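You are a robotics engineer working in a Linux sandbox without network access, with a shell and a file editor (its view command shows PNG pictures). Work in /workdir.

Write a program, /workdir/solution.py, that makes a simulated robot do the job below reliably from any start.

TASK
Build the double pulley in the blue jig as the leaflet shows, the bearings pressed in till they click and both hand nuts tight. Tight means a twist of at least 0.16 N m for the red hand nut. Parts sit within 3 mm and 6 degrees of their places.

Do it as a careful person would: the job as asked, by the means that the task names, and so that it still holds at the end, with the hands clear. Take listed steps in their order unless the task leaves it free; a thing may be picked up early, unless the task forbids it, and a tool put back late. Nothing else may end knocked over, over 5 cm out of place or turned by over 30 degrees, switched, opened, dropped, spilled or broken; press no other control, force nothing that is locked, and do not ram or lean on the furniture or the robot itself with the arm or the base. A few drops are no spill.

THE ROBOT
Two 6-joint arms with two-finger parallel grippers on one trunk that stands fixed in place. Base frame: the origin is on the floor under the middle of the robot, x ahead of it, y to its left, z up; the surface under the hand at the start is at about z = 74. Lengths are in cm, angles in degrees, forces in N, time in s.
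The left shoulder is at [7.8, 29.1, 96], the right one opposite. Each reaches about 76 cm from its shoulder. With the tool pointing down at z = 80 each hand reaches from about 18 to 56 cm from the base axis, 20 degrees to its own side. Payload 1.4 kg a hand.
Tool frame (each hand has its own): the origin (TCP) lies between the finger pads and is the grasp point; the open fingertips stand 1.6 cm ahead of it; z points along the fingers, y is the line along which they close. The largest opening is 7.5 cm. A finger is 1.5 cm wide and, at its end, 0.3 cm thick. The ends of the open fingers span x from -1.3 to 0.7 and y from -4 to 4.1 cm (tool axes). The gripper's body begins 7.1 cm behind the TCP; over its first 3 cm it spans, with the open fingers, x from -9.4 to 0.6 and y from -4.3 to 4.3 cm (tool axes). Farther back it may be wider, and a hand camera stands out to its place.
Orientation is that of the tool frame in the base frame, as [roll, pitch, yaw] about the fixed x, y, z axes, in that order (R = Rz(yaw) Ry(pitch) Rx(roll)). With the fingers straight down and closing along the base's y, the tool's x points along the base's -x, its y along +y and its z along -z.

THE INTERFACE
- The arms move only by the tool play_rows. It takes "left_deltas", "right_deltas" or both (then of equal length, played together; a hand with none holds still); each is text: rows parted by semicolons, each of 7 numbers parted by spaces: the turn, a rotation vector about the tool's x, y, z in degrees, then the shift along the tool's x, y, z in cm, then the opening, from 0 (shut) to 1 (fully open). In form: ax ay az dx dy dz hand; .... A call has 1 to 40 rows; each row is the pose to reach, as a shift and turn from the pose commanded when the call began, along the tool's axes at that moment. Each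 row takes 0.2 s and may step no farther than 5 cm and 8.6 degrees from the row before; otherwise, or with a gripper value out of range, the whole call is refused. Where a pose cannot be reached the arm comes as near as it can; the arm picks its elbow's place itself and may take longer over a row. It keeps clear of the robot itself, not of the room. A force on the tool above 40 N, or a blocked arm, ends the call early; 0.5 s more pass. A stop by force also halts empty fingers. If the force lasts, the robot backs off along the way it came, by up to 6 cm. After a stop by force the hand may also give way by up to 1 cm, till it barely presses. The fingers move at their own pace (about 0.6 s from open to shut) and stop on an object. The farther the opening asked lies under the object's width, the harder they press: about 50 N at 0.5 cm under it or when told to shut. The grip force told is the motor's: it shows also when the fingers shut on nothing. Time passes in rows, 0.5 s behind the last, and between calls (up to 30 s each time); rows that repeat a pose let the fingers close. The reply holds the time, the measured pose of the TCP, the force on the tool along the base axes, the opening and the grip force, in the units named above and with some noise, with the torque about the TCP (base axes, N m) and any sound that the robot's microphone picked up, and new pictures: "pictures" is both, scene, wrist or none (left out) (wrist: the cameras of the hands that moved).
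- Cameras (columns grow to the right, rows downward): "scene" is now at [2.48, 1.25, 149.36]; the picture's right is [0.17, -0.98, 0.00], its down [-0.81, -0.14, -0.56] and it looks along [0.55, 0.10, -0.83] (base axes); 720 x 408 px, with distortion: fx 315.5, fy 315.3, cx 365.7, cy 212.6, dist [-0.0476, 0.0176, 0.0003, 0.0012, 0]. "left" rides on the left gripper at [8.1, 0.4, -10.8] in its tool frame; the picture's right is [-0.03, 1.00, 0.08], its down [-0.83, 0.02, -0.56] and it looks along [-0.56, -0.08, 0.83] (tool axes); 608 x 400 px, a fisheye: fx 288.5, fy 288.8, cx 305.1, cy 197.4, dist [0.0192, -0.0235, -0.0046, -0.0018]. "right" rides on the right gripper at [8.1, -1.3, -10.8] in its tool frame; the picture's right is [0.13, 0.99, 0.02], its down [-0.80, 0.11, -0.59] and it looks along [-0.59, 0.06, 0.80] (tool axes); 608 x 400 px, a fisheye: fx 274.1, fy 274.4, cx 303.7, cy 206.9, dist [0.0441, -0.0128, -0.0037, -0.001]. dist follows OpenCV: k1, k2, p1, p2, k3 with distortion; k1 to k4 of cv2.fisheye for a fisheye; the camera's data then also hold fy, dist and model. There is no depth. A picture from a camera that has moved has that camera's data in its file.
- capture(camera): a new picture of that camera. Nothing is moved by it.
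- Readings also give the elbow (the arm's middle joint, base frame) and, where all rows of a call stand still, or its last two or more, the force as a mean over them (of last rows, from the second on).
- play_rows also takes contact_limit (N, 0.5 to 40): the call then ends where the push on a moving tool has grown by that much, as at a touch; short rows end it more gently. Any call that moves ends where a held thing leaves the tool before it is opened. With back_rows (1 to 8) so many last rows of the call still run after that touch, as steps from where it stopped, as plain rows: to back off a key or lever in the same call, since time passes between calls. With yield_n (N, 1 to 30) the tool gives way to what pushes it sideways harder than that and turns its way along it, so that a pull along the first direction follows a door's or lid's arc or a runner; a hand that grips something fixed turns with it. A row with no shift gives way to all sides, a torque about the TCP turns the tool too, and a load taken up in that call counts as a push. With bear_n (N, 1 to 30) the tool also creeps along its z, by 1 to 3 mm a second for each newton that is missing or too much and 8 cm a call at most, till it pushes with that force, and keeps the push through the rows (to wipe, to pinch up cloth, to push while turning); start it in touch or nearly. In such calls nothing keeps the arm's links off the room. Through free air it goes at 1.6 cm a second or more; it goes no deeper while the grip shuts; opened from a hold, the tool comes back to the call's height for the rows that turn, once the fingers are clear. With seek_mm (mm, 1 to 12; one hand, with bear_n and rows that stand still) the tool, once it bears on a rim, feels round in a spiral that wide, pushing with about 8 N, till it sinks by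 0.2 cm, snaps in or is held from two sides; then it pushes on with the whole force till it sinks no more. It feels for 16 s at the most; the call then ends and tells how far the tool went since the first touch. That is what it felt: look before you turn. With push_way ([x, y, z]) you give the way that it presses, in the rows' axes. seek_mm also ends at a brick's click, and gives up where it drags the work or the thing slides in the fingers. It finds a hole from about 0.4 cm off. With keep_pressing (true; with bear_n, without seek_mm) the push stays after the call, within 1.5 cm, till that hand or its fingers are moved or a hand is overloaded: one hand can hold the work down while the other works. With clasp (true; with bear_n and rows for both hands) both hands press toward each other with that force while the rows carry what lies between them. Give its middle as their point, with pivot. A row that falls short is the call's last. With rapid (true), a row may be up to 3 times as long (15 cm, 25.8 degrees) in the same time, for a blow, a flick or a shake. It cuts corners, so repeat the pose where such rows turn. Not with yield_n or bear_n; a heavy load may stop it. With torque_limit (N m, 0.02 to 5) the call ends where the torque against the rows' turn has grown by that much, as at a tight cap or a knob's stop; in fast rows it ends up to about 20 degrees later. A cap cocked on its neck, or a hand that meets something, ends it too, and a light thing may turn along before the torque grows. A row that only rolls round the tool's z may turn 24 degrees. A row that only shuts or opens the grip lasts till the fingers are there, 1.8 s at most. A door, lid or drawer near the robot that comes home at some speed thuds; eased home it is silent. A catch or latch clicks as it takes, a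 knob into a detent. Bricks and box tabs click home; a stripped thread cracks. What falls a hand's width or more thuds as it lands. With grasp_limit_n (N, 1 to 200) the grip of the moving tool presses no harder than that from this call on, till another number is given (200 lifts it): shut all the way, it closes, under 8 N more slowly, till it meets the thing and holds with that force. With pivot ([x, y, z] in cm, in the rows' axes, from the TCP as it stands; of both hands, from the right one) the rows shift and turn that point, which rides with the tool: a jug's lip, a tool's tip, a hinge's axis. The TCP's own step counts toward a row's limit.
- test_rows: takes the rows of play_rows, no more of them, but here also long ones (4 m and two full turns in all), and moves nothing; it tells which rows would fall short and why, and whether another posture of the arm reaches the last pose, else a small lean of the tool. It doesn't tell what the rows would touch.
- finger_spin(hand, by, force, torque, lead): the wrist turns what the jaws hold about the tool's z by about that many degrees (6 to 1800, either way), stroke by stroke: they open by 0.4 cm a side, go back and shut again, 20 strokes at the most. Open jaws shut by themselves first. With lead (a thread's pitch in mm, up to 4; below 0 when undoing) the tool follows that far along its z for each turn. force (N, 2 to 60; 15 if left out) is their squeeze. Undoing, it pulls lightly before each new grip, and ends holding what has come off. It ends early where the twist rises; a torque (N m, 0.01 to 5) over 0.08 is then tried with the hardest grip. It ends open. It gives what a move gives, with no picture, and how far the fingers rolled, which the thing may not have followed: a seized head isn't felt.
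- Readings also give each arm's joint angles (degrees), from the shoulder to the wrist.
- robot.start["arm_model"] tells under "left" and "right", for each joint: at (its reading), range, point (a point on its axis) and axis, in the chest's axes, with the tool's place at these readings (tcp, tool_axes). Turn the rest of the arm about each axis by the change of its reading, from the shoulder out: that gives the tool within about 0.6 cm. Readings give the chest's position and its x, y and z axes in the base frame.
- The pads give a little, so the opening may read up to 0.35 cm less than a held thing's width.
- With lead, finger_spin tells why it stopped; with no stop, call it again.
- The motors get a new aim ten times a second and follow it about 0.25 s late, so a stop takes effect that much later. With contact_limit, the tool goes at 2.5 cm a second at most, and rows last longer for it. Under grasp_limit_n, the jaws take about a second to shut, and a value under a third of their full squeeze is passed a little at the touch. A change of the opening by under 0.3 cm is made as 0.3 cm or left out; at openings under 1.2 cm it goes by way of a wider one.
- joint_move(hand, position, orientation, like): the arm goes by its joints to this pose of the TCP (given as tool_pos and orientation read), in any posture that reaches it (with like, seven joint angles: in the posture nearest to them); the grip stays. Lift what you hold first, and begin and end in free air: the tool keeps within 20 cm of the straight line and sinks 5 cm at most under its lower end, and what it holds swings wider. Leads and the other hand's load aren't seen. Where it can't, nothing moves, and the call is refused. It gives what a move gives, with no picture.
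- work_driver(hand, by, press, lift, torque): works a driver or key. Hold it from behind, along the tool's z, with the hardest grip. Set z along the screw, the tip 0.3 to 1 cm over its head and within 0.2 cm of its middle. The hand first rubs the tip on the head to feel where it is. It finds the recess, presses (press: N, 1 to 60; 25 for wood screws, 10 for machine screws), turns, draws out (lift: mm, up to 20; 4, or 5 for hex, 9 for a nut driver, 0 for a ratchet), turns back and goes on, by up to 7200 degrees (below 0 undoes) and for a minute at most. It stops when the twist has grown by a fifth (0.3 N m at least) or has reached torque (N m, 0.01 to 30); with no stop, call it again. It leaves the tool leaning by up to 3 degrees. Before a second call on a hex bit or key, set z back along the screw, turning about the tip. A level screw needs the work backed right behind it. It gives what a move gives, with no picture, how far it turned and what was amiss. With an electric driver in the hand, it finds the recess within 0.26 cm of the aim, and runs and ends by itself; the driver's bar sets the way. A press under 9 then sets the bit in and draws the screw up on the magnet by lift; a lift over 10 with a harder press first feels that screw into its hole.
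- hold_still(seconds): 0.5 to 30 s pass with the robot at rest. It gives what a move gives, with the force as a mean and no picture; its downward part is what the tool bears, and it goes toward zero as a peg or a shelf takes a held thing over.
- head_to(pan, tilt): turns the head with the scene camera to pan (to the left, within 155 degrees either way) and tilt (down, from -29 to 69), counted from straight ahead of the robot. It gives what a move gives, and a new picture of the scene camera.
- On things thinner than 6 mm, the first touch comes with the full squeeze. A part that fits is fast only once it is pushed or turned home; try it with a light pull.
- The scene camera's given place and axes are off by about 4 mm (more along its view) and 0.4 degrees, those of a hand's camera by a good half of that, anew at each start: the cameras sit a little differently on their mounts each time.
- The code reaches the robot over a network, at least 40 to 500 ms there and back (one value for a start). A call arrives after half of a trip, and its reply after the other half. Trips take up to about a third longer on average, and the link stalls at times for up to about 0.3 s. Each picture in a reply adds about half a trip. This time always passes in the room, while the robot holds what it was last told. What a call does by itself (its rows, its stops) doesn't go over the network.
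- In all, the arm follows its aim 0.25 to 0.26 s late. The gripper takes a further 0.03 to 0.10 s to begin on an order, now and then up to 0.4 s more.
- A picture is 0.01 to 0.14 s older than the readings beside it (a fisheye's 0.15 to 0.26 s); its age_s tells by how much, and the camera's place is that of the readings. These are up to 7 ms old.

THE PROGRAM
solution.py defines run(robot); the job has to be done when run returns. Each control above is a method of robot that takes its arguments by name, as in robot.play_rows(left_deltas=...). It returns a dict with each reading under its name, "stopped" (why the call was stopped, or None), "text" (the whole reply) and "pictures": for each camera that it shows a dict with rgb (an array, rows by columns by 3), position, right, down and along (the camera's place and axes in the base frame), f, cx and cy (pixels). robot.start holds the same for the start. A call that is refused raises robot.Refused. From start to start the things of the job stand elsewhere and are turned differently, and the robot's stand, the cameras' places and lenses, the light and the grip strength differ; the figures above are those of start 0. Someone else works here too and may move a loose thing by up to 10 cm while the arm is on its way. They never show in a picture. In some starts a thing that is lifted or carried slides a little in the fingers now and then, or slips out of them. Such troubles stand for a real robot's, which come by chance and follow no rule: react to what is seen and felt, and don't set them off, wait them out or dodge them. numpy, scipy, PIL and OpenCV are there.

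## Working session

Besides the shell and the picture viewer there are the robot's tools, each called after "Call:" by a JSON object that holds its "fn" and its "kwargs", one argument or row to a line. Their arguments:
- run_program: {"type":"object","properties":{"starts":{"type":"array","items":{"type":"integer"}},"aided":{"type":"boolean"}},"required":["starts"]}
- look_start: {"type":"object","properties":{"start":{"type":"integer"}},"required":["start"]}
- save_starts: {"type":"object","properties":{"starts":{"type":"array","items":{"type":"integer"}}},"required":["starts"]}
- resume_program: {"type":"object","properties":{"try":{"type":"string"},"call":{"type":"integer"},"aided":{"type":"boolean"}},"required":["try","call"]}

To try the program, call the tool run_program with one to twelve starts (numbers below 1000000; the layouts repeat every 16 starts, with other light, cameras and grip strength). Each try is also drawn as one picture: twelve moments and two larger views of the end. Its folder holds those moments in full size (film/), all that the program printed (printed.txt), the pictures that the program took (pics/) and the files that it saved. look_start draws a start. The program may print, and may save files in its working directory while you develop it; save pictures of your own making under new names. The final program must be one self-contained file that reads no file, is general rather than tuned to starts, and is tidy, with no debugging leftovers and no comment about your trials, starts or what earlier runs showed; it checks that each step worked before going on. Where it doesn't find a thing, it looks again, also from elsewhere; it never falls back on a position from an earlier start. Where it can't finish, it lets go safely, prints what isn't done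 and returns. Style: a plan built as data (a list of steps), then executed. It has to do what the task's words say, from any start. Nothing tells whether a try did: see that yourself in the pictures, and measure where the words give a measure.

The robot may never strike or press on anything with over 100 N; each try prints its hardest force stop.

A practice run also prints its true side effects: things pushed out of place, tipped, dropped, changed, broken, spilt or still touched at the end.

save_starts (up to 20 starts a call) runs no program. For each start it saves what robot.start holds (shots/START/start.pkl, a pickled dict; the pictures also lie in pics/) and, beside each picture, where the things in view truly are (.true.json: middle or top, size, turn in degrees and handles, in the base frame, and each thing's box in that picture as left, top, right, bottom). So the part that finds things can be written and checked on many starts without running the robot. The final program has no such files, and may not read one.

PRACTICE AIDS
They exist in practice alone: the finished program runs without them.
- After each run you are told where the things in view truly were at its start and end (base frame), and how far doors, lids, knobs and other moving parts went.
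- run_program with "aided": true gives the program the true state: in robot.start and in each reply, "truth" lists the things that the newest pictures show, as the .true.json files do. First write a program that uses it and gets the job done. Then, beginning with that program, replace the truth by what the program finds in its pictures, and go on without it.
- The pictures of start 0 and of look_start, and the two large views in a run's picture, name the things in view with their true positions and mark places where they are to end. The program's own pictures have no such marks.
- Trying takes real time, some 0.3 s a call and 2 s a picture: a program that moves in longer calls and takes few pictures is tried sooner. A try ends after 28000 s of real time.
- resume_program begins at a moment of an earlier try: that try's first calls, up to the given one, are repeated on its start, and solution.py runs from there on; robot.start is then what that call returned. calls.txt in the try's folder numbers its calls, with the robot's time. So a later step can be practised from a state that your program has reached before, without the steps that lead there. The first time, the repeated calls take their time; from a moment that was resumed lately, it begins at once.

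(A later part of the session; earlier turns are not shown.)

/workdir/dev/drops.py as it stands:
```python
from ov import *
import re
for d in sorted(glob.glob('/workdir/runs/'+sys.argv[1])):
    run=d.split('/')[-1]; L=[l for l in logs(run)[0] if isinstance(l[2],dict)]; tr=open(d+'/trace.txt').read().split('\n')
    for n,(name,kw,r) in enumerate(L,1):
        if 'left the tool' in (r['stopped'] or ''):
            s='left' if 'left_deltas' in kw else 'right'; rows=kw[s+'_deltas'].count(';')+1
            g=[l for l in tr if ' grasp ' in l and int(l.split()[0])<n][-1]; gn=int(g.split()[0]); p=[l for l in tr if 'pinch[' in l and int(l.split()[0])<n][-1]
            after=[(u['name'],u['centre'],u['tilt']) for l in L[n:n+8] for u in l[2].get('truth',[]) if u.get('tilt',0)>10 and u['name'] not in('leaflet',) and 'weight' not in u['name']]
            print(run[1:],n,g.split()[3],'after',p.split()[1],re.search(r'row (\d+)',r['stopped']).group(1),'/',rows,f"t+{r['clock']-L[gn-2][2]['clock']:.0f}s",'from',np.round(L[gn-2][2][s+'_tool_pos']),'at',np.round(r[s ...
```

```bash
cd /workdir && cat src/h_eyes.py src/g_robot.py src/b_sizes.py
```

```text
# --------------------------------------------------------------------------------------
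# Looking: every picture refines the belief by the known things in it.
# --------------------------------------------------------------------------------------

CLEAREST_FIRST = [NUT, WHEEL, GUARD, JIG, BUSH, PLATE, BEARING, SPACER, COVER]


class View:
    """A new picture, tied to the belief about the camera that took it."""

    def __init__(self, body, camera):
        self.belief, self.camera, self.arm = body.belief, camera, body.arms.get(camera)
        self.picture = Picture(body.call("capture", camera=camera)["pictures"][camera])
        self.mount = inverse(self.arm.reading) @ self.picture.reported if self.arm else self.picture.reported
        self.seen, self.kept = {}, None
        if self.arm and not self.arm.mount_is_known and not self.arm.held:
            self.track_fingers()

    def mounted(self):
        return Estimate(self.mount) @ self.belief.adjusted(np.eye(4), self.belief.mounts[self.camera])

    def eye(self):
        if self.kept:
            return self.belief.frame(None) @ self.kept
        return self.belief.frame(self.camera) @ self.mounted() if self.arm else self.mounted()

    def keep(self):
        """Tie the picture to the table, so that it stays good when the arm moves on."""
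        self.kept = Estimate(inverse(self.belief.place(None)) @ self.eye().place)

    def expected(self, thing):
        return self.belief.unscaled(self.eye().inverse() @ self.belief.frame(thing))

    def solids(self, things):
        eye, scale = inverse(self.eye().place), self.belief.scale
        places = [eye @ self.belief.place(thing) for thing in things]
        return [(thing.kind.prisms, pose(place[:3, 3] / scale, place[:3, :3])) for thing, place in zip(things, places)]

    def gripper(self):
        if not self.arm:
            return []
        return gripper_solids(inverse(self.mounted().place), self.arm.opening, self.belief.scale)

    def sight(self, thing):
        expected = self.expected(thing)
        others = self.solids([other for other in self.belief.known() if other is not thing]) + self.gripper()
        return sight(self.picture, thing.kind.prisms, expected.place, self.belief.doubt(expected), others)

    def shows(self, thing, surprise=6.5):
        sighting = self.seen.get(thing)
        return bool(sighting) and sighting.quality > (0.35 if thing.kind.faint else 0.4) and sighting.surprise < surprise

    def misses(self, thing):
        """Whether a thing should be in plain view but does not show."""
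        return bool(self.seen.get(thing)) and self.seen[thing].count > 40 and not self.shows(thing, surprise=9)

    def track(self, thing):
        """Look for a thing where it should be, and learn from it if it is there."""
        sighting = self.seen[thing] = self.sight(thing)
        if self.shows(thing):
            self.belief.learn(sighting.rows @ self.expected(thing).slope, sighting.values)

    def track_all(self, but=None):
        for thing in sorted(self.belief.known(), key=lambda thing: CLEAREST_FIRST.index(thing.kind)):
            if thing is not but:
                self.track(thing)

    def follow(self, thing, stir, about=None):
        """Track all things, last one that has likely stirred a little and may have been jolted far more."""
        self.track_all(but=thing)
        self.belief.unsettle(thing, stir, about)
        calm = self.sight(thing)
        with self.belief.supposing():
            self.belief.unsettle(thing, 10 * stir, about)
            jolted = self.sight(thing)
        if calm and jolted and jolted.quality > 0.48:
            if jolted.quality * jolted.count > (1.12 if calm.surprise < 5 else 0.98) * calm.quality * calm.count:
                self.belief.unsettle(thing, 10 * stir, about)
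        self.track(thing)

    def align(self):
        """Track all things while the camera's pose is still vague: begin with the one that makes the rest fit best."""
        merits = {}
        for anchor in self.belief.known():
            if anchor.kind.reach > 2:
                with self.belief.supposing():
                    self.track(anchor)
                    if self.shows(anchor):
                        self.track_all(but=anchor)
                        merits[anchor] = sum(self.seen[thing].quality - 0.4 for thing in self.seen if self.shows(thing))
        if not merits:
            raise Setback(f"the {self.camera} camera shows none of the known things")
        anchor = max(merits, key=merits.get)
        self.track(anchor)
        self.track_all(but=anchor)

    def track_fingers(self):
        """Learn how the camera sits on the gripper from where the fingertips show."""
        (fronts, place), _ = gripper_solids(np.eye(4), self.arm.opening, 1.0)
        tips = [Prism(BLACK, front.starts[front.starts[:, 1] > -2], 0.6, 0.65, shows="top") for front in fronts[1:]]
        expected = self.eye().inverse() @ self.belief.frame(self.camera) @ Estimate(place)
        sighting = sight(self.picture, tips, expected.place, self.belief.doubt(expected), [])
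        if sighting and sighting.quality > 0.43 and sighting.surprise < 6.5:
            self.belief.learn(sighting.rows @ expected.slope, sighting.values)
            self.arm.mount_is_known = True


# --------------------------------------------------------------------------------------
# Moving the arms. Goals are true poses; the belief turns them into what the motors read.
# --------------------------------------------------------------------------------------

FULL_OPENING = 7.5
TRAVEL_HEIGHT = 11.5
PINCH = np.array([-0.1, 0.0, 1.0])  # the middle of the pads' ends
FINGERTIPS = np.array([[0.65, 0.0, 1.62], [-0.5, 0.0, 1.62]])
FRICTION_LAG = np.array([0.26, 0.5, 0.4, 0.33, 0.2, 0.29])
STIFFNESS = np.radians([8000, 8000, 8000, 1000, 1000, 1000])  # N cm for a degree
BACKLASH = np.array([0.17, 0, 0, 0, 0.1, 0.1])


class Setback(Exception):
    """A step went wrong and has to be tried afresh."""


def eased(count):
    """Shares of a way, from just after 0 up to 1, that start and end gently."""
    return (1 - np.cos(np.linspace(0, np.pi, count + 1)[1:])) / 2


class Body:
    """The robot, its latest readings and the belief that they feed."""

    def __init__(self, robot):
        self.robot, self.belief, self.readings, self.clicks = robot, Belief(), dict(robot.start), 0
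        self.arms = {side: Arm(self, side) for side in SHOULDERS}

    def call(self, control, **arguments):
        try:
            reply = getattr(self.robot, control)(**arguments)
        except self.robot.Refused as refusal:
            raise Setback(f"the robot refused {control}: {refusal}") from refusal
        self.readings.update(reply)
        self.clicks += len(re.findall(r"heard:.*(?:snap|click)", reply["text"]))
        for side, arm in self.arms.items():
            self.belief.read(side, arm.angles)
        return reply

    def aim_at_readings(self):
        """A stop or a move by the joints leaves both arms aiming at where they are."""
        for arm in self.arms.values():
            arm.command = arm.reading

    def use(self, side):
        """One arm, with the other out of its way."""
        for arm in self.arms.values():
            if arm.side != side:
                arm.park()
        return self.arms[side]


class Arm:
    def __init__(self, body, side):
        self.body, self.belief, self.side = body, body.belief, side
        self.command, self.command_is_known, self.gap = self.reading, True, FULL_OPENING
        self.held, self.grip, self.held_width = None, None, 0.0
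        self.mount_is_known = False

    def sensed(self, name):
        return np.asarray(self.body.readings[f"{self.side}_{name}"], float)

    @property
    def reading(self):
        return pose(self.sensed("tool_pos"), Rotation.from_euler("xyz", self.sensed("orientation"), True).as_matrix())

    @property
    def angles(self):
        return joint_angles(self.side, self.reading)

    @property
    def opening(self):
        return float(self.sensed("opening"))

    @property
    def twist(self):
        """The torque, in N m, that withstands a clockwise turn about the upright."""
        return self.sensed("moment")[2]

    @property
    def place(self):
        return self.belief.place(self.side)

    @property
    def load(self):
        """The pose of the held thing in the tool's frame."""
        return self.belief.relative(self.held, self.side).place

    def play(self, commands, **options):
        """Send poses as the motors read them, one a row. Returns why it stopped, or None."""
        rows = [self.command]
        for command in commands:
            start, step = rows[-1], difference(command, rows[-1])
            count = int(max(np.linalg.norm(step[:3]) / 4.8, np.degrees(np.linalg.norm(step[3:])) / 8.3)) + 1
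            rows += [nudged(start, step * (index + 1) / count) for index in range(count)]
        for first in range(1, len(rows), 40):
            steps = inverse(self.command) @ np.array(rows[first:first + 40])
            table = [[*np.degrees(rotation_vector(step[:3, :3])), *step[:3, 3], self.gap / FULL_OPENING] for step in steps]
            text = "; ".join(" ".join(f"{value:.4f}" for value in row) for row in table)
            reply = self.body.call("play_rows", **{f"{self.side}_deltas": text}, **options)
            stopped = reply["stopped"] or ("out of reach" if "out of reach" in reply["text"] else None)
            if stopped:
                self.command_is_known = False
                self.body.aim_at_readings()
                return stopped
            self.command = rows[first:first + 40][-1]
        return None

    def strain(self, angles, force, point):
        """How far the soft joints must be told to go on for a point on the tool to exert a force."""
        return force @ joint_slopes(link_frames(self.side, angles), point)[:3] / STIFFNESS

    def play_angles(self, path, **options):
        if self.held:
            weight, middle = self.held.kind.weight * self.belief.scale ** 3, apply(self.load, Z)
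            path = [angles + self.strain(angles, weight * Z, middle) for angles in path]
        return self.play([link_frames(self.side, angles)[-1] for angles in np.clip(path, *JOINT_RANGES.T)], **options)

    def move(self, path):
        stopped = self.play_angles(path)
        if stopped:
            raise Setback(f"the {self.side} arm was stopped: {stopped}")

    def shut(self):
        self.gap = 0.0
        self.play([self.command] * 2)

    def open(self, gap):
        """Stop pressing on anything, and open the fingers."""
        self.held, self.gap = None, min(gap, FULL_OPENING)
        self.play_angles([self.angles] * 2)

    def swing(self, goal):
        """Move briskly by the joints to a true pose, without dipping on the way."""
        start, end = self.angles, self.belief.angles_for(self.side, goal)
        tools = [link_frames(self.side, angles)[-1] for angles in np.linspace(start, end, 7)]
        steps = np.array([difference(*pair) for pair in itertools.pairwise(tools)]).reshape(-1, 2, 3)
        shares = np.r_[eased(int(6 * (np.linalg.norm(steps, axis=2) / [2.2, np.radians(5.0)]).max()) + 2), 1]
        path = np.array([link_frames(self.side, start + (end - start) * share)[-1] for share in shares])
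        path[:, 2, 3] = np.maximum(path[:, 2, 3], min(tools[0][2, 3], tools[-1][2, 3]))
        self.move(joint_angles(self.side, path))

    def glide(self, goal, stride=0.5):
        """Move on a straight line to a true pose, leading each joint by its friction."""
        start, step = self.place, difference(goal, self.place)
        count = int(max(np.linalg.norm(step[:3]) / stride, np.degrees(np.linalg.norm(step[3:])) / 4)) + 3
        shares = np.r_[0, eased(count)]
        path = self.belief.angles_for(self.side, np.array([nudged(start, step * share) for share in shares]))
        leads = FRICTION_LAG * np.tanh(np.diff(path, axis=0) / np.diff(shares)[:, None] / 0.08)
        self.move([*(path[1:] + leads), path[-1] + leads[-1], path[-1]])

    def rub(self, centre, push, radius, twist, turns=4):
        """Bear down lightly on the held thing and circle with it round a true pose, outward and back."""
        point, shares = self.load[:3, 3], np.linspace(0, 1, 8 * turns + 1)
        sizes, phases = np.interp(shares, [0, 0.7, 1], [0, 1, 0]), 2 * np.pi * turns * shares
        steps = np.zeros((len(shares), 6))
        steps[:, [0, 1, 5]] = np.c_[radius * np.cos(phases), radius * np.sin(phases), np.radians(twist) * np.sin(0.62 * phases)]
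        tools = [nudged(centre @ pose(point), size * step) @ pose(-point) for size, step in zip(sizes, steps)]
        path = self.belief.angles_for(self.side, np.array(tools))
        leads = (FRICTION_LAG + BACKLASH) * np.tanh(np.diff(path, axis=0) / 0.05)
        pressed = self.strain(path[0], -push * Z, point)
        self.move([*(path[1:] + leads + pressed), path[-1] + pressed])

    def push(self, point, most):
        """Press down with a point of the tool, harder and harder, then ease off. Returns whether it clicked."""
        angles, clicks, force, stopped = self.angles, self.body.clicks, 0, None
        while force < most and self.body.clicks == clicks and not stopped:
            stopped = self.play_angles([angles + self.strain(angles, -(force + more) * Z, point) for more in (1.3, 2.7, 4)])
            force += 4
        self.play_angles([angles + self.strain(angles, -less * Z, point) for less in np.linspace(0 if stopped else force, 0, 8)[1:]])
        return self.body.clicks > clicks

    def orbit(self, start, axis, yaws, push=0.0, **options):
        """Go through a true pose's turns about the upright through a point. Returns why it stopped, or None."""
        turns = np.array([pose(axis, turn(Z, yaw)) @ pose(-axis) for yaw in yaws])
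        path = self.belief.angles_for(self.side, turns @ start)
        return self.play_angles([angles + self.strain(angles, -push * Z, PINCH) for angles in path], **options)

    def within_reach(self, tool):
        """A pose, drawn in toward the shoulder as far as it takes to reach it."""
        inward = unit((SHOULDERS[self.side] - tool[:3, 3]) * [1, 1, 0])
        tools = np.array([shifted(tool, inward * distance) for distance in np.arange(0, 20, 0.25)])
        angles = self.belief.angles_for(self.side, tools)
        return tools[np.argmax((joint_margin(angles) > 1.5) & (angles[:, 2] > 34))]

    def above(self, tool):
        """The pose over a given one at which the fingers and their load pass over everything."""
        points = np.vstack([FINGERTIPS, apply(self.load, self.held.kind.rims)]) if self.held else FINGERTIPS
        lowest = apply(tool, points)[:, 2].min() - self.belief.table
        return self.within_reach(shifted(tool, max(TRAVEL_HEIGHT - lowest, 0) * Z))

    def rise(self):
        if self.above(self.place)[2, 3] > self.place[2, 3] + 0.7:
            self.glide(self.above(self.place), stride=1.0)
        if not self.command_is_known:
            # After a stop the motors' aim is known only roughly; a move to a stated pose fixes it again.
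            self.command_is_known = True
            self.body.aim_at_readings()
            self.body.call("joint_move", hand=self.side, position=self.sensed("tool_pos").tolist(),
                           orientation=self.sensed("orientation").tolist())

    def travel(self, tool, gap=None):
        """Go up, and across to above a true pose."""
        self.rise()
        self.gap = self.gap if gap is None else gap
        self.swing(self.above(tool))

    def park(self):
        outward = np.sign(SHOULDERS[self.side][1])
        parked = pose([22, 55 * outward, 98], tool_axes(55 * outward, 0))
        if np.linalg.norm(difference(parked, self.place)[:3]) > 4:
            self.travel(parked, FULL_OPENING)


@dataclass(eq=False)
class Kind:
    """A kind of part at its nominal size."""
    name: str
    prisms: list
    outline: np.ndarray
    height: float
    waist: float  # the height of the middle of what shows of it
    weight: float
    period: int = 0  # the turn after which it looks the same again; 0 if it is round
    raised: float = 0.0  # how high above the table it waits
    faint: bool = False  # its edges are often washed out
    reversible: bool = False  # it is the same upside down

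    @property
    def reach(self):
        return np.linalg.norm(self.outline, axis=1).max()

    @property
    def middle(self):
        return self.height / 2 * Z

    @property
    def rims(self):
        """Points on its outer edges."""
        rims = [[*point, level] for prism in self.prisms for level in (prism.low, prism.high)
                for point in (prism.starts + prism.ends)[1:len(prism.loops[0]):1 + int(3 / prism.radius)] / 2]
        return np.array(rims)


STUD, PIN = 4.6, 1.3
FLOOR, PLATE_TOP, STUD_TOP = 1.93, 0.4, 6.45
BOTH = (1, -1)

JIG = Kind("jig", [
    Prism(BLUE, oblong(23.0, 9.95, 0.3), 0.05, 1.83, shows="top sides"),
    Prism(BLUE, oblong(15.14, 5.54), 1.83, 2.44, [oblong(14.36, 4.76)]),
    *[Prism(STEEL, circle(0.62, 10.2 * x, 3.7 * y), 1.83, 2.07, shows="top") for x in BOTH for y in BOTH],
    *[Prism(STEEL, circle(0.4, 10.2 * x, 3.7 * y), 1.83, 2.23, shows="") for x in BOTH for y in BOTH],
], oblong(23.0, 10.0), height=2.45, waist=1.0, weight=0.0, period=180)
PLATE = Kind("studded plate", [
    Prism(STEEL, oblong(13.96, 4.36, 0.69), 0, 0.33, shows="top"),
    *[Prism(STEEL, circle(0.453, STUD * x), PLATE_TOP, 5.08, shows="bottom sides") for x in BOTH],
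    *[Prism(STEEL, circle(0.48, STUD * x), 5.08, 6.36, shows="bottom sides") for x in BOTH],
    *[Prism(STEEL, circle(0.4, STUD * x), 6.36, STUD_TOP, shows="top") for x in BOTH],
    *[Prism(STEEL, circle(0.272, 0, PIN * y), PLATE_TOP, 2.05) for y in BOTH],
], oblong(14.0, 4.4), height=STUD_TOP, waist=0.3, weight=2.7, period=180)
GUARD = Kind("guard", [
    Prism(ORANGE, oblong(1.394, 4.18, 0.08), 0.04, 4.13, [circle(0.35, 0, PIN * y) for y in BOTH]),
], oblong(1.4, 4.2), height=4.15, waist=2.1, weight=0.25, period=180, reversible=True)
BUSH = Kind("bush", [
    Prism(BRASS, circle(1.28), 0, 0.67, [circle(0.5)]),
    Prism(BRASS, circle(0.83), 0.67, 2.085, [circle(0.5)], "top sides"),
], circle(1.3), height=2.15, waist=0.9, weight=0.35)
WHEEL = Kind("wheel", [
    Prism(BLACK, circle(3.5), 0.065, 0.085, [circle(0.95)], "top"),
    Prism(BLACK, circle(2.8), 0.1, 2.05, [circle(1.37)], ""),
    Prism(BLACK, circle(3.5), 1.91, 2.06, [circle(1.37)], "top"),
], circle(3.5), height=2.2, waist=1.1, weight=0.7)
BEARING = Kind("bearing", [
    Prism(STEEL, circle(1.3), 0.05, 0.9, [circle(0.52)], ""),
    Prism(RED, circle(1.16), 0.96, 0.97, [circle(0.7)], "top"),
    Prism(RED, circle(1.16), 0.03, 0.04, [circle(0.7)], "bottom"),
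], circle(1.3), height=1.0, waist=0.9, weight=0.25, faint=True, reversible=True)
SPACER = Kind("spacer", [
    Prism(WHITE, circle(0.96), 0.05, 0.9, [circle(0.51)]),
], circle(0.95), height=1.0, waist=0.8, weight=0.03, faint=True, reversible=True)
COVER = Kind("drilled plate", [
    Prism(STEEL, oblong(13.92, 4.355), 0, 0.4, [circle(0.54, STUD * x) for x in BOTH], "top bottom"),
], oblong(14.0, 4.4), height=0.4, waist=0.3, weight=1.9, period=180, raised=1.15, faint=True, reversible=True)
NUT = Kind("hand nut", [
    Prism(RED, circle(1.1), 0.08, 1.12, [circle(0.525)], "bottom sides"),
    Prism(RED, star(1.752, 0.291, 0.026), 1.12, 2.23, [circle(0.525)]),
], circle(2.07), height=2.4, waist=1.7, weight=0.15, period=72)

# A finger in the tool's axes: seen from the front (outward from its pad, z) and its pad (x, z).
FINGER_FRONT = np.array([[0.0, 1.62], [0.1, -1.0], [0.35, -6.0], [2.5, -6.0], [2.5, -5.0], [0.8, -1.0], [0.3, 1.62]])
FINGER_PAD = np.array([[0.65, 1.62], [0.65, -6.0], [-9.4, -6.0], [-9.4, -4.6], [-6.0, -3.7], [-3.5, -2.0],
                       [-2.0, -0.6], [-0.5, 1.62]])
```

```bash
cd /workdir && cat src/f_belief.py; cat dev/p_slip.py dev/trace.py dev/rec.sh dev/build.sh
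```

```text
# --------------------------------------------------------------------------------------
# The belief: one Kalman filter over where the things are and how the robot misreads itself.
# --------------------------------------------------------------------------------------

UNKNOWNS = 150
JOINT_OFFSETS = np.radians([0.6, 1.0, 1.0, 3.5, 1.8, 1.8])
# What a move changes at random: the six joints' play, and how much of the base's shift has faded.
PLAY = np.r_[np.radians([0.17, 0.06, 0.08, 0.15, 0.2, 0.2]), 0.1]
PLAY_JOINT, PLAY_TRAVEL = [0, 1, 2, 3, 4, 5, 2], np.array([0.3, 5, 5, 5, 1, 1, 20])


def spread(across, upward, tilting, turning):
    """Standard deviations for the six steps of a pose, from cm and degrees."""
    return np.r_[across, across, upward, np.radians([tilting, tilting, turning])]


class Estimate:
    """A pose, with the step that it takes for each change of the belief's unknowns."""

    def __init__(self, place, slope=None):
        self.place = place
        self.slope = np.zeros((6, UNKNOWNS)) if slope is None else slope

    def __matmul__(self, other):
        axes = self.place[:3, :3]
        slope = self.slope + np.vstack([axes @ other.slope[:3], axes @ other.slope[3:]])
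        slope[:3] += np.cross(self.slope[3:].T, axes @ other.place[:3, 3]).T
        return Estimate(self.place @ other.place, slope)

    def inverse(self):
        back = Estimate(inverse(self.place))
        return Estimate(back.place, -(back @ self @ back).slope)


@dataclass(eq=False)
class Thing:
    """A part. Its pose is kept relative to what carries it: the table (None), a hand or a thing."""
    kind: Kind
    unknowns: slice
    local: np.ndarray = None
    carrier: object = None
    missing: bool = True


class Belief:
    def __init__(self):
        self.mean, self.covariance = np.zeros(UNKNOWNS), np.zeros((UNKNOWNS, UNKNOWNS))
        self.used, self.things, self.angles = 0, [], {}
        self.size, self.level = self.reserve([0.03]).start, self.reserve([0.8]).start
        self.mean[[self.size, self.level]] = 0.96, 74.0
        self.mounts = {"scene": self.reserve(spread(0.4, 0.6, 0.4, 0.4))}
        self.bases, self.offsets, self.plays, self.sags = {}, {}, {}, {}
        for side in SHOULDERS:
            self.mounts[side] = self.reserve(spread(0.25, 0.3, 0.27, 0.27))
            self.bases[side] = self.reserve(spread(0.6, 0.6, 0.3, 0.0))
            self.offsets[side], self.plays[side] = self.reserve(JOINT_OFFSETS), self.reserve(PLAY)
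            self.sags[side] = self.reserve(np.radians([0.5, 0.5, 1.0, 1.0]))
            self.centre_readings(side)

    def reserve(self, deviations):
        block = slice(self.used, self.used + len(deviations))
        self.used = block.stop
        self.loosen(block, deviations)
        return block

    def loosen(self, block, deviations):
        self.covariance[block, block] += np.diag(np.square(deviations))

    def derive(self, block, slope):
        """Let a block of unknowns follow from the others as the slope says."""
        self.covariance[block] = slope @ self.covariance
        self.covariance[:, block] = self.covariance @ slope.T

    def centre_readings(self, side):
        """The joints' offsets turn a hand far more than they shift it, so the arm's base makes up for them."""
        self.angles[side] = joint_angles(side, pose(SHOULDERS[side] + [30, 0, -12], FINGERS_DOWN))
        shift = slice(self.bases[side].start, self.bases[side].start + 3)
        slope = np.eye(UNKNOWNS)[shift]
        slope[:, self.offsets[side]] = -0.9 * self.frame(side).slope[:3, self.offsets[side]]
        self.derive(shift, slope)

    def learn(self, rows, values):
        """Take in that rows @ (change of the unknowns) = values, to a noise of one."""
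        shared = self.covariance @ rows.T
        gain = np.linalg.solve(rows @ shared + np.eye(len(rows)), shared.T).T
        self.mean = self.mean + gain @ values
        reduced = self.covariance - gain @ shared.T
        self.covariance = (reduced + reduced.T) / 2

    def settle(self, estimate, deviations):
        """Take in that a pose is no shift and no turn, to within these deviations."""
        self.learn(estimate.slope / deviations[:, None], -difference(estimate.place, np.eye(4)) / deviations)

    @property
    def scale(self):
        return self.mean[self.size]

    @property
    def table(self):
        return self.mean[self.level]

    def adjusted(self, place, block):
        return Estimate(nudged(place, self.mean[block]), np.eye(6, UNKNOWNS, block.start))

    def scaled(self, place):
        """A pose given in the parts' nominal lengths."""
        estimate = Estimate(pose(place[:3, 3] * self.scale, place[:3, :3]))
        estimate.slope[:3, self.size] = place[:3, 3]
        return estimate

    def unscaled(self, estimate):
        position, slope = estimate.place[:3, 3] / self.scale, estimate.slope.copy()
        slope[:3, self.size] -= position
        slope[:3] /= self.scale
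        return Estimate(pose(position, estimate.place[:3, :3]), slope)

    def read(self, side, angles):
        """Take a new reading of an arm. A joint that has moved may lie anywhere in its play again."""
        travel, block = np.abs(angles - self.angles[side]), self.plays[side]
        kept = np.exp(-travel[PLAY_JOINT] / PLAY_TRAVEL - travel.max() / 20)
        self.derive(block, kept[:, None] * np.eye(len(PLAY), UNKNOWNS, block.start))
        self.loosen(block, PLAY * np.sqrt(1 - kept ** 2))
        self.mean[block] *= kept
        self.angles[side] = angles

    def misreading(self, side, angles):
        """How the true joint angles differ from read ones, as a slope against the unknowns."""
        slope = np.eye(6, UNKNOWNS, self.offsets[side].start) + np.eye(6, UNKNOWNS, self.plays[side].start)
        slope[1:5, self.sags[side]] = np.diag(np.sin(np.radians([*np.cumsum(angles[1:4]), angles[4]])))
        return slope

    def shift_share(self, side, angles):
        """The readings are shifted as if the arm's base were, but less so when the elbow is nearly straight.
        This is the share of the shift that is left; over 1 all of it is."""
        swing, shoulder, elbow = np.radians(np.moveaxis(angles, -1, 0)[:3])
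        bend = elbow - np.radians(JOINT_RANGES[2, 0])
        lean = shoulder + bend / 2
        outward = np.stack([np.cos(swing) * np.sin(lean), np.sin(swing) * np.sin(lean), np.cos(lean)], axis=-1)
        stretch = outward @ self.mean[self.bases[side]][:3]
        return np.maximum(3.7 * np.sin(bend / 2 - 0.08 * np.sign(stretch)), 0) / (np.abs(stretch) + 1e-6)

    def hand(self, side):
        misreading = self.misreading(side, self.angles[side])
        angles = self.angles[side] + np.degrees(misreading @ self.mean)
        frames, share = link_frames(side, angles), self.shift_share(side, angles)
        base, fade = self.adjusted(np.eye(4), self.bases[side]), self.plays[side].stop - 1
        fading = np.clip(2.5 - 2 * share, 0, 2) * base.place[:3, 3]
        base.place[:3, 3] = SHOULDERS[side] + min(share, 1) * base.place[:3, 3] + fading * self.mean[fade]
        base.slope[:3] *= min(share, 1)
        base.slope[:3, fade] = fading
        return base @ Estimate(shifted(frames[-1], -SHOULDERS[side]), joint_slopes(frames) @ misreading)

    def angles_for(self, side, tools):
        """The joint readings at which the tool is truly at one or many poses."""
        shift, lean = self.mean[self.bases[side]].reshape(2, 3)
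        tools = pose(SHOULDERS[side], rotation(-lean)) @ pose(-SHOULDERS[side]) @ tools
        angles, positions = joint_angles(side, tools), tools[..., :3, 3].copy()
        for _ in range(4):
            share = self.shift_share(side, angles)
            share = np.minimum(share, 1) + np.clip(2.5 - 2 * share, 0, 2) * self.mean[self.plays[side]][-1]
            tools[..., :3, 3] = positions - np.multiply.outer(share, shift)
            angles = joint_angles(side, tools)
        angles -= np.degrees(self.mean[self.offsets[side]] + self.mean[self.plays[side]][:6])
        sagging = np.sin(np.radians(np.concatenate([np.cumsum(angles[..., 1:4], axis=-1), angles[..., 4:5]], axis=-1)))
        angles[..., 1:5] -= sagging * np.degrees(self.mean[self.sags[side]])
        return angles

    def frame(self, what):
        """The true pose of the table top (None), of a hand or of a thing."""
        if what is None:
            table = Estimate(pose(self.table * Z))
            table.slope[2, self.level] = 1
            return table
        if what in SHOULDERS:
            return self.hand(what)
        return self.frame(what.carrier) @ self.adjusted(what.local, what.unknowns)

    def place(self, what):
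        if isinstance(what, Thing):
            return self.place(what.carrier) @ nudged(what.local, self.mean[what.unknowns])
        return self.frame(what).place

    def relative(self, what, to):
        return self.frame(to).inverse() @ self.frame(what)

    def doubt(self, estimate):
        return estimate.slope @ self.covariance @ estimate.slope.T

    def add(self, kind):
        self.things.append(Thing(kind, self.reserve(np.zeros(6))))
        return self.things[-1]

    def known(self):
        return [thing for thing in self.things if thing.local is not None]

    def put(self, thing, carrier, local):
        self.derive(thing.unknowns, local.slope)
        self.mean[thing.unknowns] = 0
        thing.carrier, thing.local = carrier, local.place

    def lay(self, thing, spot):
        """Take it that a thing stands on the table, roughly at a pose."""
        self.put(thing, None, Estimate(spot))
        self.unsettle(thing, spread(0.5, 0.2 if thing.kind is JIG else 0.3 * spot[2, 3], 0, 8))

    def toss(self, thing, place, angle):
        """Take it that a thing lies roughly at a pose over the table, which may be off by about an angle any way."""
        self.put(thing, None, Estimate(place))
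        self.unsettle(thing, spread(0.3, 0.3, angle, angle), pose(apply(self.place(thing), thing.kind.middle)))

    @contextmanager
    def supposing(self):
        """Whatever is taken in within this block is forgotten after it."""
        mean, covariance = self.mean.copy(), self.covariance.copy()
        things = [vars(thing).copy() for thing in self.things]
        yield
        self.mean, self.covariance = mean, covariance
        for thing, before in zip(self.things, things):
            vars(thing).update(before)

    def hand_over(self, thing, carrier):
        self.put(thing, carrier, self.relative(thing, carrier))

    def unsettle(self, thing, deviations, about=None):
        """Allow that a thing has stirred by so much, in the axes and about the origin of a pose."""
        place = self.place(thing)
        about = pose(place[:3, 3]) if about is None else about
        stirred = (Estimate(inverse(self.place(thing.carrier)) @ about) @ Estimate(np.eye(4), np.eye(6, UNKNOWNS))
                   @ Estimate(inverse(about) @ place))
        root = stirred.slope[:, :6] * deviations
        self.covariance[thing.unknowns, thing.unknowns] += root @ root.T




_mv=Arm.move; DROPS=[]; RS=None
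def _move(a,path):
    global RS
    RS=RS or np.random.default_rng(int(abs(REC.start['left_tool_pos'][0])*100+abs(REC.start['right_tool_pos'][1])*1e4))
    near=a.held and np.linalg.norm((a.belief.place(a.held)-a.belief.place(FIT.workplace.jig))[:2,3])<7
    if a.held and len(DROPS)<4 and a.held not in DROPS and RS.random()<(0.11 if near else 0.02):
        DROPS.append(a.held); k=RS.integers(1,len(path)); _mv(a,list(path)[:k]); a.gap=min(a.opening+1.2,7.5); _mv(a,list(path)[k:k+2]+[path[min(k+1,len(path)-1)]]); a.gap=0; a.play([a.command]*3)
        raise Setback('test drop '+nm(a.held)+f' from {a.belief.relative(a.held,FIT.workplace.jig).place[:3,3]}')
    _mv(a,path)
Arm.move=_move


# ---- dev tracing ----
import pickle,time,sys,functools,os
np.set_printoptions(legacy='1.25',linewidth=220,formatter={'float':lambda v:f'{v:.2f}'})
class Rec:
    def __init__(s,robot): s.r=robot; s.start=robot.start; s.Refused=robot.Refused; s.log=[]; s.n=0; s.views={}
    def __getattr__(s,name):
        def f(**kw):
            try: r=getattr(s.r,name)(**kw)
            except s.Refused as e: s.log.append((name,kw,str(e))); raise
            s.n+=1; s.log.append((name,kw,{**r,'pictures':{c:{k:v for k,v in p.items() if k!='rgb'} for c,p in (r.get('pictures') or {}).items()}}))
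            extra=[l for l in r['text'].split('\n') if not l.startswith(('left_','right_','left joints','right joints','clock','chest','head pan','taken','played','stops so far'))]
            if extra or r.get('stopped'): T('   >>',name,r.get('stopped'),extra)
            return r
        return f
REC=None; TF=None
def T(*a): print(REC.n,*a,file=TF,flush=True)
def nm(t): return t.kind.name.split()[0][:4]+str(t.unknowns.start//6-11)
def _wrap(cls,name,before=None,after=None):
    old=getattr(cls,name)
    @functools.wraps(old)
    def f(self,*a,**k):
        if before: before(self,*a,**k)
        r=old(self,*a,**k)
        if after: after(r,self,*a,**k)
        return r
    setattr(cls,name,f)
def _keep(v): REC.views[REC.n]=(v.camera,[(t.kind.name,v.solids([t])[0][1],v.seen.get(t) and v.seen[t].quality) for t in v.belief.known()],v.arm and (inverse(v.eye().place)@v.arm.place,v.arm.opening,v.belief.scale))
TN={PLATE:'studded side plate',GUARD:'orange cable guard',COVER:'drilled side plate',BUSH:'brass bush',WHEEL:'black pulley wheel',SPACER:'white spacer',BEARING:'ball bearing',NUT:'red hand nut'}
def _true(b,t):
    c=apply(b.place(t),[0,0,t.kind.height/2*b.scale]); ts=[u for u in REC.log[-1][2].get('truth',[]) if u['name']==TN.get(t.kind)]
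    if not ts: return ''
    u=min(ts,key=lambda u:np.linalg.norm(c-u['centre'])); d=c-u['centre']
    return f"TRUE d[{d[0]:.1f} {d[1]:.1f} {d[2]:.1f}] t{u.get('tilt')}"
def _follow(r,v,t,*a,**k):
    _keep(v); b=v.belief; s=v.seen.get(t); f=sys._getframe(2); who=[]
    while f and len(who)<1:
        if not f.f_code.co_name.startswith(('watch','f','passed')) or f.f_code.co_name in('fit',): who.append(f.f_code.co_name)
        f=f.f_back
    base=FIT.base; P=b.relative(t,base if t is not base else FIT.workplace.jig).place; H=b.relative(t,v.camera).place; A=v.arm.place; d=apply(A,PINCH)-b.place(t)[:3,3]; fw=unit(np.cross(A[:3,1],Z))
    T(f"  {who[0][:8]:8s} {v.camera[0]} {nm(t)}",f"q{s.quality:.2f}/{s.surprise:.1f}/{s.count}" if s else 'UNSEEN','' if v.shows(t) else 'NO',f"base{P[:3,3]/b.scale} y{heading(P[:3,0]):.1f} t{tilt(P):.1f} pinch{np.array([d@fw,d@A[:3,1],d[2]])} op{v.arm.opening:.2f} F{v.arm.sensed('wrist_force')[2]:.0f}",_true(b,t),*[f'!{nm(o)}:{x.quality:.2f}/{x.surprise:.0f}' for o,x in v.seen.items() if x and o is not t and not v.shows(o) and x.count>30])
_wrap(View,'follow',after=_follow)
_wrap(Workplace,'review',after=lambda r,w,v,*a,**k:(_keep(v),any(t.missing for t in w.parts) and T('  missing',[nm(t) for t in w.parts if t.missing])))
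_wrap(Chart,'find',after=lambda r,c,t:t.missing or c.view.camera=='scene' and REC.n<6 or T('  found',nm(t),c.belief.place(t)[:3,3]))
def _take(f,c):
    A=f.belief.place(c.thing)@c.hold; B=c.goal@c.hold
    T(f" take {nm(c.thing)} {c.side} cost {c.cost:.1f} pitch {np.degrees(np.arcsin(-A[2,0])):.0f} roll {np.degrees(np.arcsin(A[2,1])):.0f} at {A[:2,3]} q",f.belief.angles_for(c.side,A).round().astype(int),f"to {B[:2,3]}",f.belief.angles_for(c.side,B).round().astype(int))
_wrap(Fitter,'take',before=_take)
_wrap(Planner,'sweep',after=lambda r,*a:T('  sweep',a[-1],r))
_wrap(Fitter,'stroke',after=lambda r,f,a,n,*m:T(f"  stroke {'TIGHT' if r else 'STOP' if n in f.snug else ''} M{a.twist}"))
_co=carry_out
def carry_out(fitter,step):
    global FIT; FIT=fitter; T('STEP',step.text,f'cpu {time.process_time():.0f} scale {fitter.belief.scale:.3f}'); return _co(fitter,step)
_wrap(Setback,'__init__',before=lambda s,m:T('SETBACK',m))
_run=run
def run(robot):
    global REC,TF
    REC=Rec(robot); TF=open('trace.txt','w')
    try: _run(REC)
    finally: pickle.dump((REC.log,REC.views,{**robot.start,'pictures':{}}),open('log.pkl','wb'))
_wrap(Arm,'rub',before=lambda *a,**k:T('  rub'))
_wrap(Arm,'push',after=lambda r,a,p,m:T('  push',m,r))
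_wrap(Workplace,'examine',before=lambda w,t,p:(T('  examine',nm(t),p),TRIALS.clear()),after=lambda r,w,t,p:T('  examined',r,*[f'{q:.2f}/t{tilt(P):.0f}' for q,P in sorted(TRIALS[-10:],key=lambda x:-x[0])[:6]],*([w.belief.relative(t,None).place[:3,3],f't{tilt(w.belief.place(t)):.0f}',_true(w.belief,t)] if r else [])))
TRIALS=[]
_wrap(Workplace,'trial',after=lambda r,*a:TRIALS.append(r))
_lp=lying_poses
def lying_poses(kind,point,charts,scale):
    import copy,types
    b=charts[0].belief; vs=[]
    for c in charts:
        v=c.view; vs.append(dict(camera=v.camera,picture={**vars(v.picture),'rgb':v.picture.rgb.astype(np.float16)},mount=v.mount,kept=v.kept.place,opening=v.arm.opening))
    B={**vars(b),'things':[(t.kind.name,t.unknowns,t.local,b.things.index(t.carrier) if isinstance(t.carrier,Thing) else t.carrier,t.missing) for t in b.things]}
    pickle.dump((kind.name,point,vs,B,np.packbits(charts[0].area),REC.log[-1][2].get('truth')),open(f'ex{REC.n}.pkl','wb'))
    return _lp(kind,point,charts,scale)
_wrap(Planner,'resting',after=lambda r,p,a:T(f"  resting {r[:3,3]} t{tilt(r):.0f} pitch {pitch_of(r@inverse(a.load)):.0f}",p.belief.angles_for(a.side,r@inverse(a.load)).round().astype(int)))
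_wrap(Planner,'righting',after=lambda c,p,t:T(f"  right {nm(t)} {c.side} cost {c.cost:.0f}",*([f"pitch {pitch_of(c.goal@c.hold):.0f} roll {np.degrees(np.arcsin((c.goal@c.hold)[2,1])):.0f} rel {pitch_of(c.hold):.0f} w {c.grip.width}"] if c.side else [])))
#!/bin/bash
# rec.sh run [from] [to]
grep -E "examined|resting|SETBACK|^[0-9]+ +right " /workdir/runs/$1/trace.txt | awk -v a=${2:-0} -v b=${3:-99999} '$1>=a && $1<=b' | sed -E 's/ +/ /g; s/([[ -])0\./\1./g; s/(examined [A-Za-z]+ [^ ]+)( \.[0-9]+\/t[0-9]+)*/\1/; s/TRUE d/T/; s/(pitch -?[0-9]+) \[.*/\1/' | cut -c1-110
#!/bin/bash
# build.sh [final]
cd /workdir; cat src/[a-z]_*.py > solution.py; [ "$1" = final ] || cat dev/trace.py >> solution.py; [ -f "$1" ] && cat $1 >> solution.py; python -m py_compile solution.py && wc -l solution.py
```

```bash
cd /workdir/dev && python3 drops.py '0[23]*' 2>&1 | tail -40; for r in 034_start16 034_start22 034_start24 034_start25; do echo == $r; ./rec.sh $r | head -50; done
```

```text
Traceback (most recent call last):
  File "/workdir/dev/drops.py", line 4, in <module>
    run=d.split('/')[-1]; L=[l for l in logs(run)[0] if isinstance(l[2],dict)]; tr=open(d+'/trace.txt').read().split('\n')
                                                                   ~^^^
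KeyError: 2
== 034_start16
101 SETBACK test drop bush9 from [-4.45 -.12 7.42]
116 examined True .57/t1 [52.98 7.00 2.36] t0 T[1.0 -.0 -.4] t0
116 right bush9 left cost 0 pitch 20 roll 0 rel 20 w 1.62
127 resting [38.49 .48 73.64] t1 pitch 20
148 examined False .01/t0
163 examined True .59/t0 [40.04 -6.42 .00] t0 T[.8 .1 -.3] t0
207 SETBACK test drop whee5 from [33.77 -8.39 3.24]
222 examined True .78/t1 [59.09 45.71 .00] t0 T[1.1 .2 -.1] t0
323 SETBACK test drop bear11 from [-4.37 .02 6.28]
327 examined False
327 examined False
329 examined False
343 examined False .00/t54
355 examined False .00/t72
369 examined False .07/t74
381 examined False .05/t84
384 examined False
384 examined False
398 examined False .00/t178
415 examined False .00/t104
427 examined True .64/t168 [52.62 7.00 5.19] t11 T[.7 .1 -.0] t10
427 right bear11 left cost 3 pitch 25 roll -0 rel 36 w 2.45
438 resting [38.50 .50 73.87] t0 pitch 31
459 examined True .66/t179 [38.63 .48 .00] t0 T[.6 .1 -.1] t0
513 SETBACK the bearing did not click
606 SETBACK test drop spac7 from [-4.43 -.04 8.84]
610 examined False
610 examined False
624 examined False .05/t2
628 examined False
639 examined False .04/t0
653 examined True .52/t4 [52.73 7.02 5.53] t3 T[.6 .0 -.0] t0
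653 right spac7 left cost 1 pitch 18 roll -2 rel 20 w 1.78
664 resting [38.48 .48 73.94] t3 pitch 21
685 examined True .79/t180 [38.68 .65 .00] t0 T[.6 .1 -.1] t0
828 SETBACK the hand nut does not go on
828 resting [38.51 .49 73.83] t0 pitch 44
850 examined True .72/t0 [39.38 1.35 .00] t0 T[.9 .2 -.0] t0
== 034_start22
26 SETBACK test drop stud1 from [32.17 -9.84 3.34]
39 examined True .67/t0 [53.27 36.70 .00] t0 T[-1.0 -.6 .1] t0
146 SETBACK the wheel is not where it was
166 SETBACK test drop whee5 from [4.36 -.01 7.15]
181 examined True .56/t1 [44.52 8.67 3.00] t1 T[-1.0 -.6 1.1] t0
181 right whee5 right cost 1 pitch 28 roll -1 rel 28 w 6.9
196 resting [32.49 18.51 74.36] t1 pitch 28
219 examined True .74/t0 [32.49 18.74 .00] t0 T[-1.0 -.6 1.3] t0
260 SETBACK test drop whee10 from [-25.57 6.41 2.16]
275 examined True .76/t0 [38.41 -21.32 .00] t0 T[-.8 -.5 1.4] t0
449 SETBACK test drop spac7 from [-4.12 -.09 8.86]
465 examined False .38/t160
477 examined False .05/t180
493 examined False .33/t48
508 examined True .40/t142 [50.06 -25.95 .63] t45 T[4.8 -26.2 -3.8] t0
509 right spac7 right cost 20 pitch 3 roll -1 rel 48 w 1.78
529 SETBACK the fingers do not get round the spacer
530 right spac7 right cost 29 pitch 7 roll 2 rel 52 w 1.78
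550 SETBACK the fingers do not get round the spacer
551 right spac7 right cost 27 pitch 2 roll 4 rel 48 w 1.78
571 SETBACK the fingers do not get round the spacer
572 right spac7 right cost 32 pitch 2 roll 5 rel 48 w 1.78
588 SETBACK the spacer does not show between the fingers
602 examined False .36/t157
615 examined False .06/t178
631 examined False .05/t180
643 examined False .08/t180
658 examined False .39/t165
674 examined False .25/t0
698 examined False .04/t180
714 examined False .22/t157
726 examined False .05/t4
745 examined False .05/t0
763 examined False .17/t112
781 examined False .18/t74
797 examined True .41/t32 [66.41 24.58 -1.25] t36 T[21.3 15.3 -6.5] t0
797 right spac7 left cost 131 pitch 28 roll -1 rel 64 w 1.78
797 SETBACK no hand can get at the fallen spacer
812 examined False .29/t45
824 examined False .37/t14
840 examined False .36/t150
852 examined False .36/t137
872 examined False .33/t11
894 examined False .04/t178
910 examined False .19/t20
929 examined False .07/t180
946 examined False .26/t172
963 examined False .06/t0
975 examined False .09/t0
991 examined True .49/t147 [65.59 24.47 -.55] t37 T[20.5 15.2 -5.9] t0
== 034_start24
33 SETBACK test drop spac12 from [15.79 5.88 -.28]
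33 resting [41.50 -2.50 73.88] t0 pitch 24
56 examined True .74/t179 [42.12 -2.79 .00] t0 T[-.1 .2 -.0] t0
76 SETBACK test drop stud1 from [-.12 -.67 6.69]
89 examined False .30/t108
98 examined False .37/t92
109 examined True .71/t0 [52.02 5.24 1.56] t1 T[-.1 .0 -.2] t0
109 right stud1 left cost 0 pitch 16 roll -1 rel 16 w .9
121 resting [49.00 27.51 74.07] t0 pitch 16
140 examined True .71/t0 [49.12 27.56 .00] t0 T[.0 .2 .0] t0
214 SETBACK test drop bush4 from [-4.22 .01 6.74]
229 examined True .59/t2 [51.72 1.24 2.26] t2 T[-.1 .0 .1] t0
229 right bush4 left cost 0 pitch 21 roll -0 rel 20 w 1.62
242 resting [40.00 -10.00 74.04] t0 pitch 21
265 examined True .70/t0 [40.05 -9.92 .00] t0 T[-.2 .2 .0] t0
371 SETBACK test drop whee10 from [4.31 .06 4.37]
371 resting [37.00 -10.00 73.98] t0 pitch 29
394 examined True .76/t1 [37.75 -10.72 .00] t0 T[-.2 .2 .1] t0
453 SETBACK no hand can get at the bearing
467 examined False .35/t51
479 examined False .00/t178
497 examined True .68/t179 [35.43 28.55 .00] t0 T[-.1 .2 -.0] t0
== 034_start25
86 SETBACK test drop guar2 from [.06 .09 3.12]
86 resting [37.00 -7.00 73.90] t0 pitch 20
109 examined True .83/t180 [37.05 -7.17 .00] t0 T[-.4 -.6 -.1] t0
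180 SETBACK test drop bush9 from [-21.27 -9.85 11.67]
194 examined True .59/t2 [61.72 -12.22 .00] t0 T[-.4 -.6 .1] t0
399 SETBACK test drop spac7 from [4.43 -.01 8.97]
403 examined False
403 examined False
405 examined False
405 examined False
419 examined False .00/t21
419 examined False
434 examined False .15/t158
447 examined False .31/t156
450 examined False
463 examined True .56/t177 [61.79 12.33 .00] t0 T[-.3 -.5 .2] t0
499 SETBACK the spacer is not where it was
501 examined False
501 examined False
503 examined False
517 examined False .00/t41
529 examined False .00/t50
543 examined False .29/t14
555 examined False .06/t180
558 examined False
564 examined False
564 examined False
566 examined False
570 examined False
585 examined False .06/t3
597 examined False .29/t119
613 examined False .27/t133
625 examined False .08/t179
641 examined False .31/t152
653 examined False .30/t117
671 examined False .10/t178
683 examined False .08/t174
699 examined False .31/t68
711 examined False .20/t52
727 examined False .06/t0
731 SETBACK no spacer is to be seen
745 examined False .00/t155
757 examined False .35/t108
771 examined False .19/t110
783 examined False .25/t161
786 examined False
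786 examined False
788 examined False
796 examined False .05/t4
802 examined False
```

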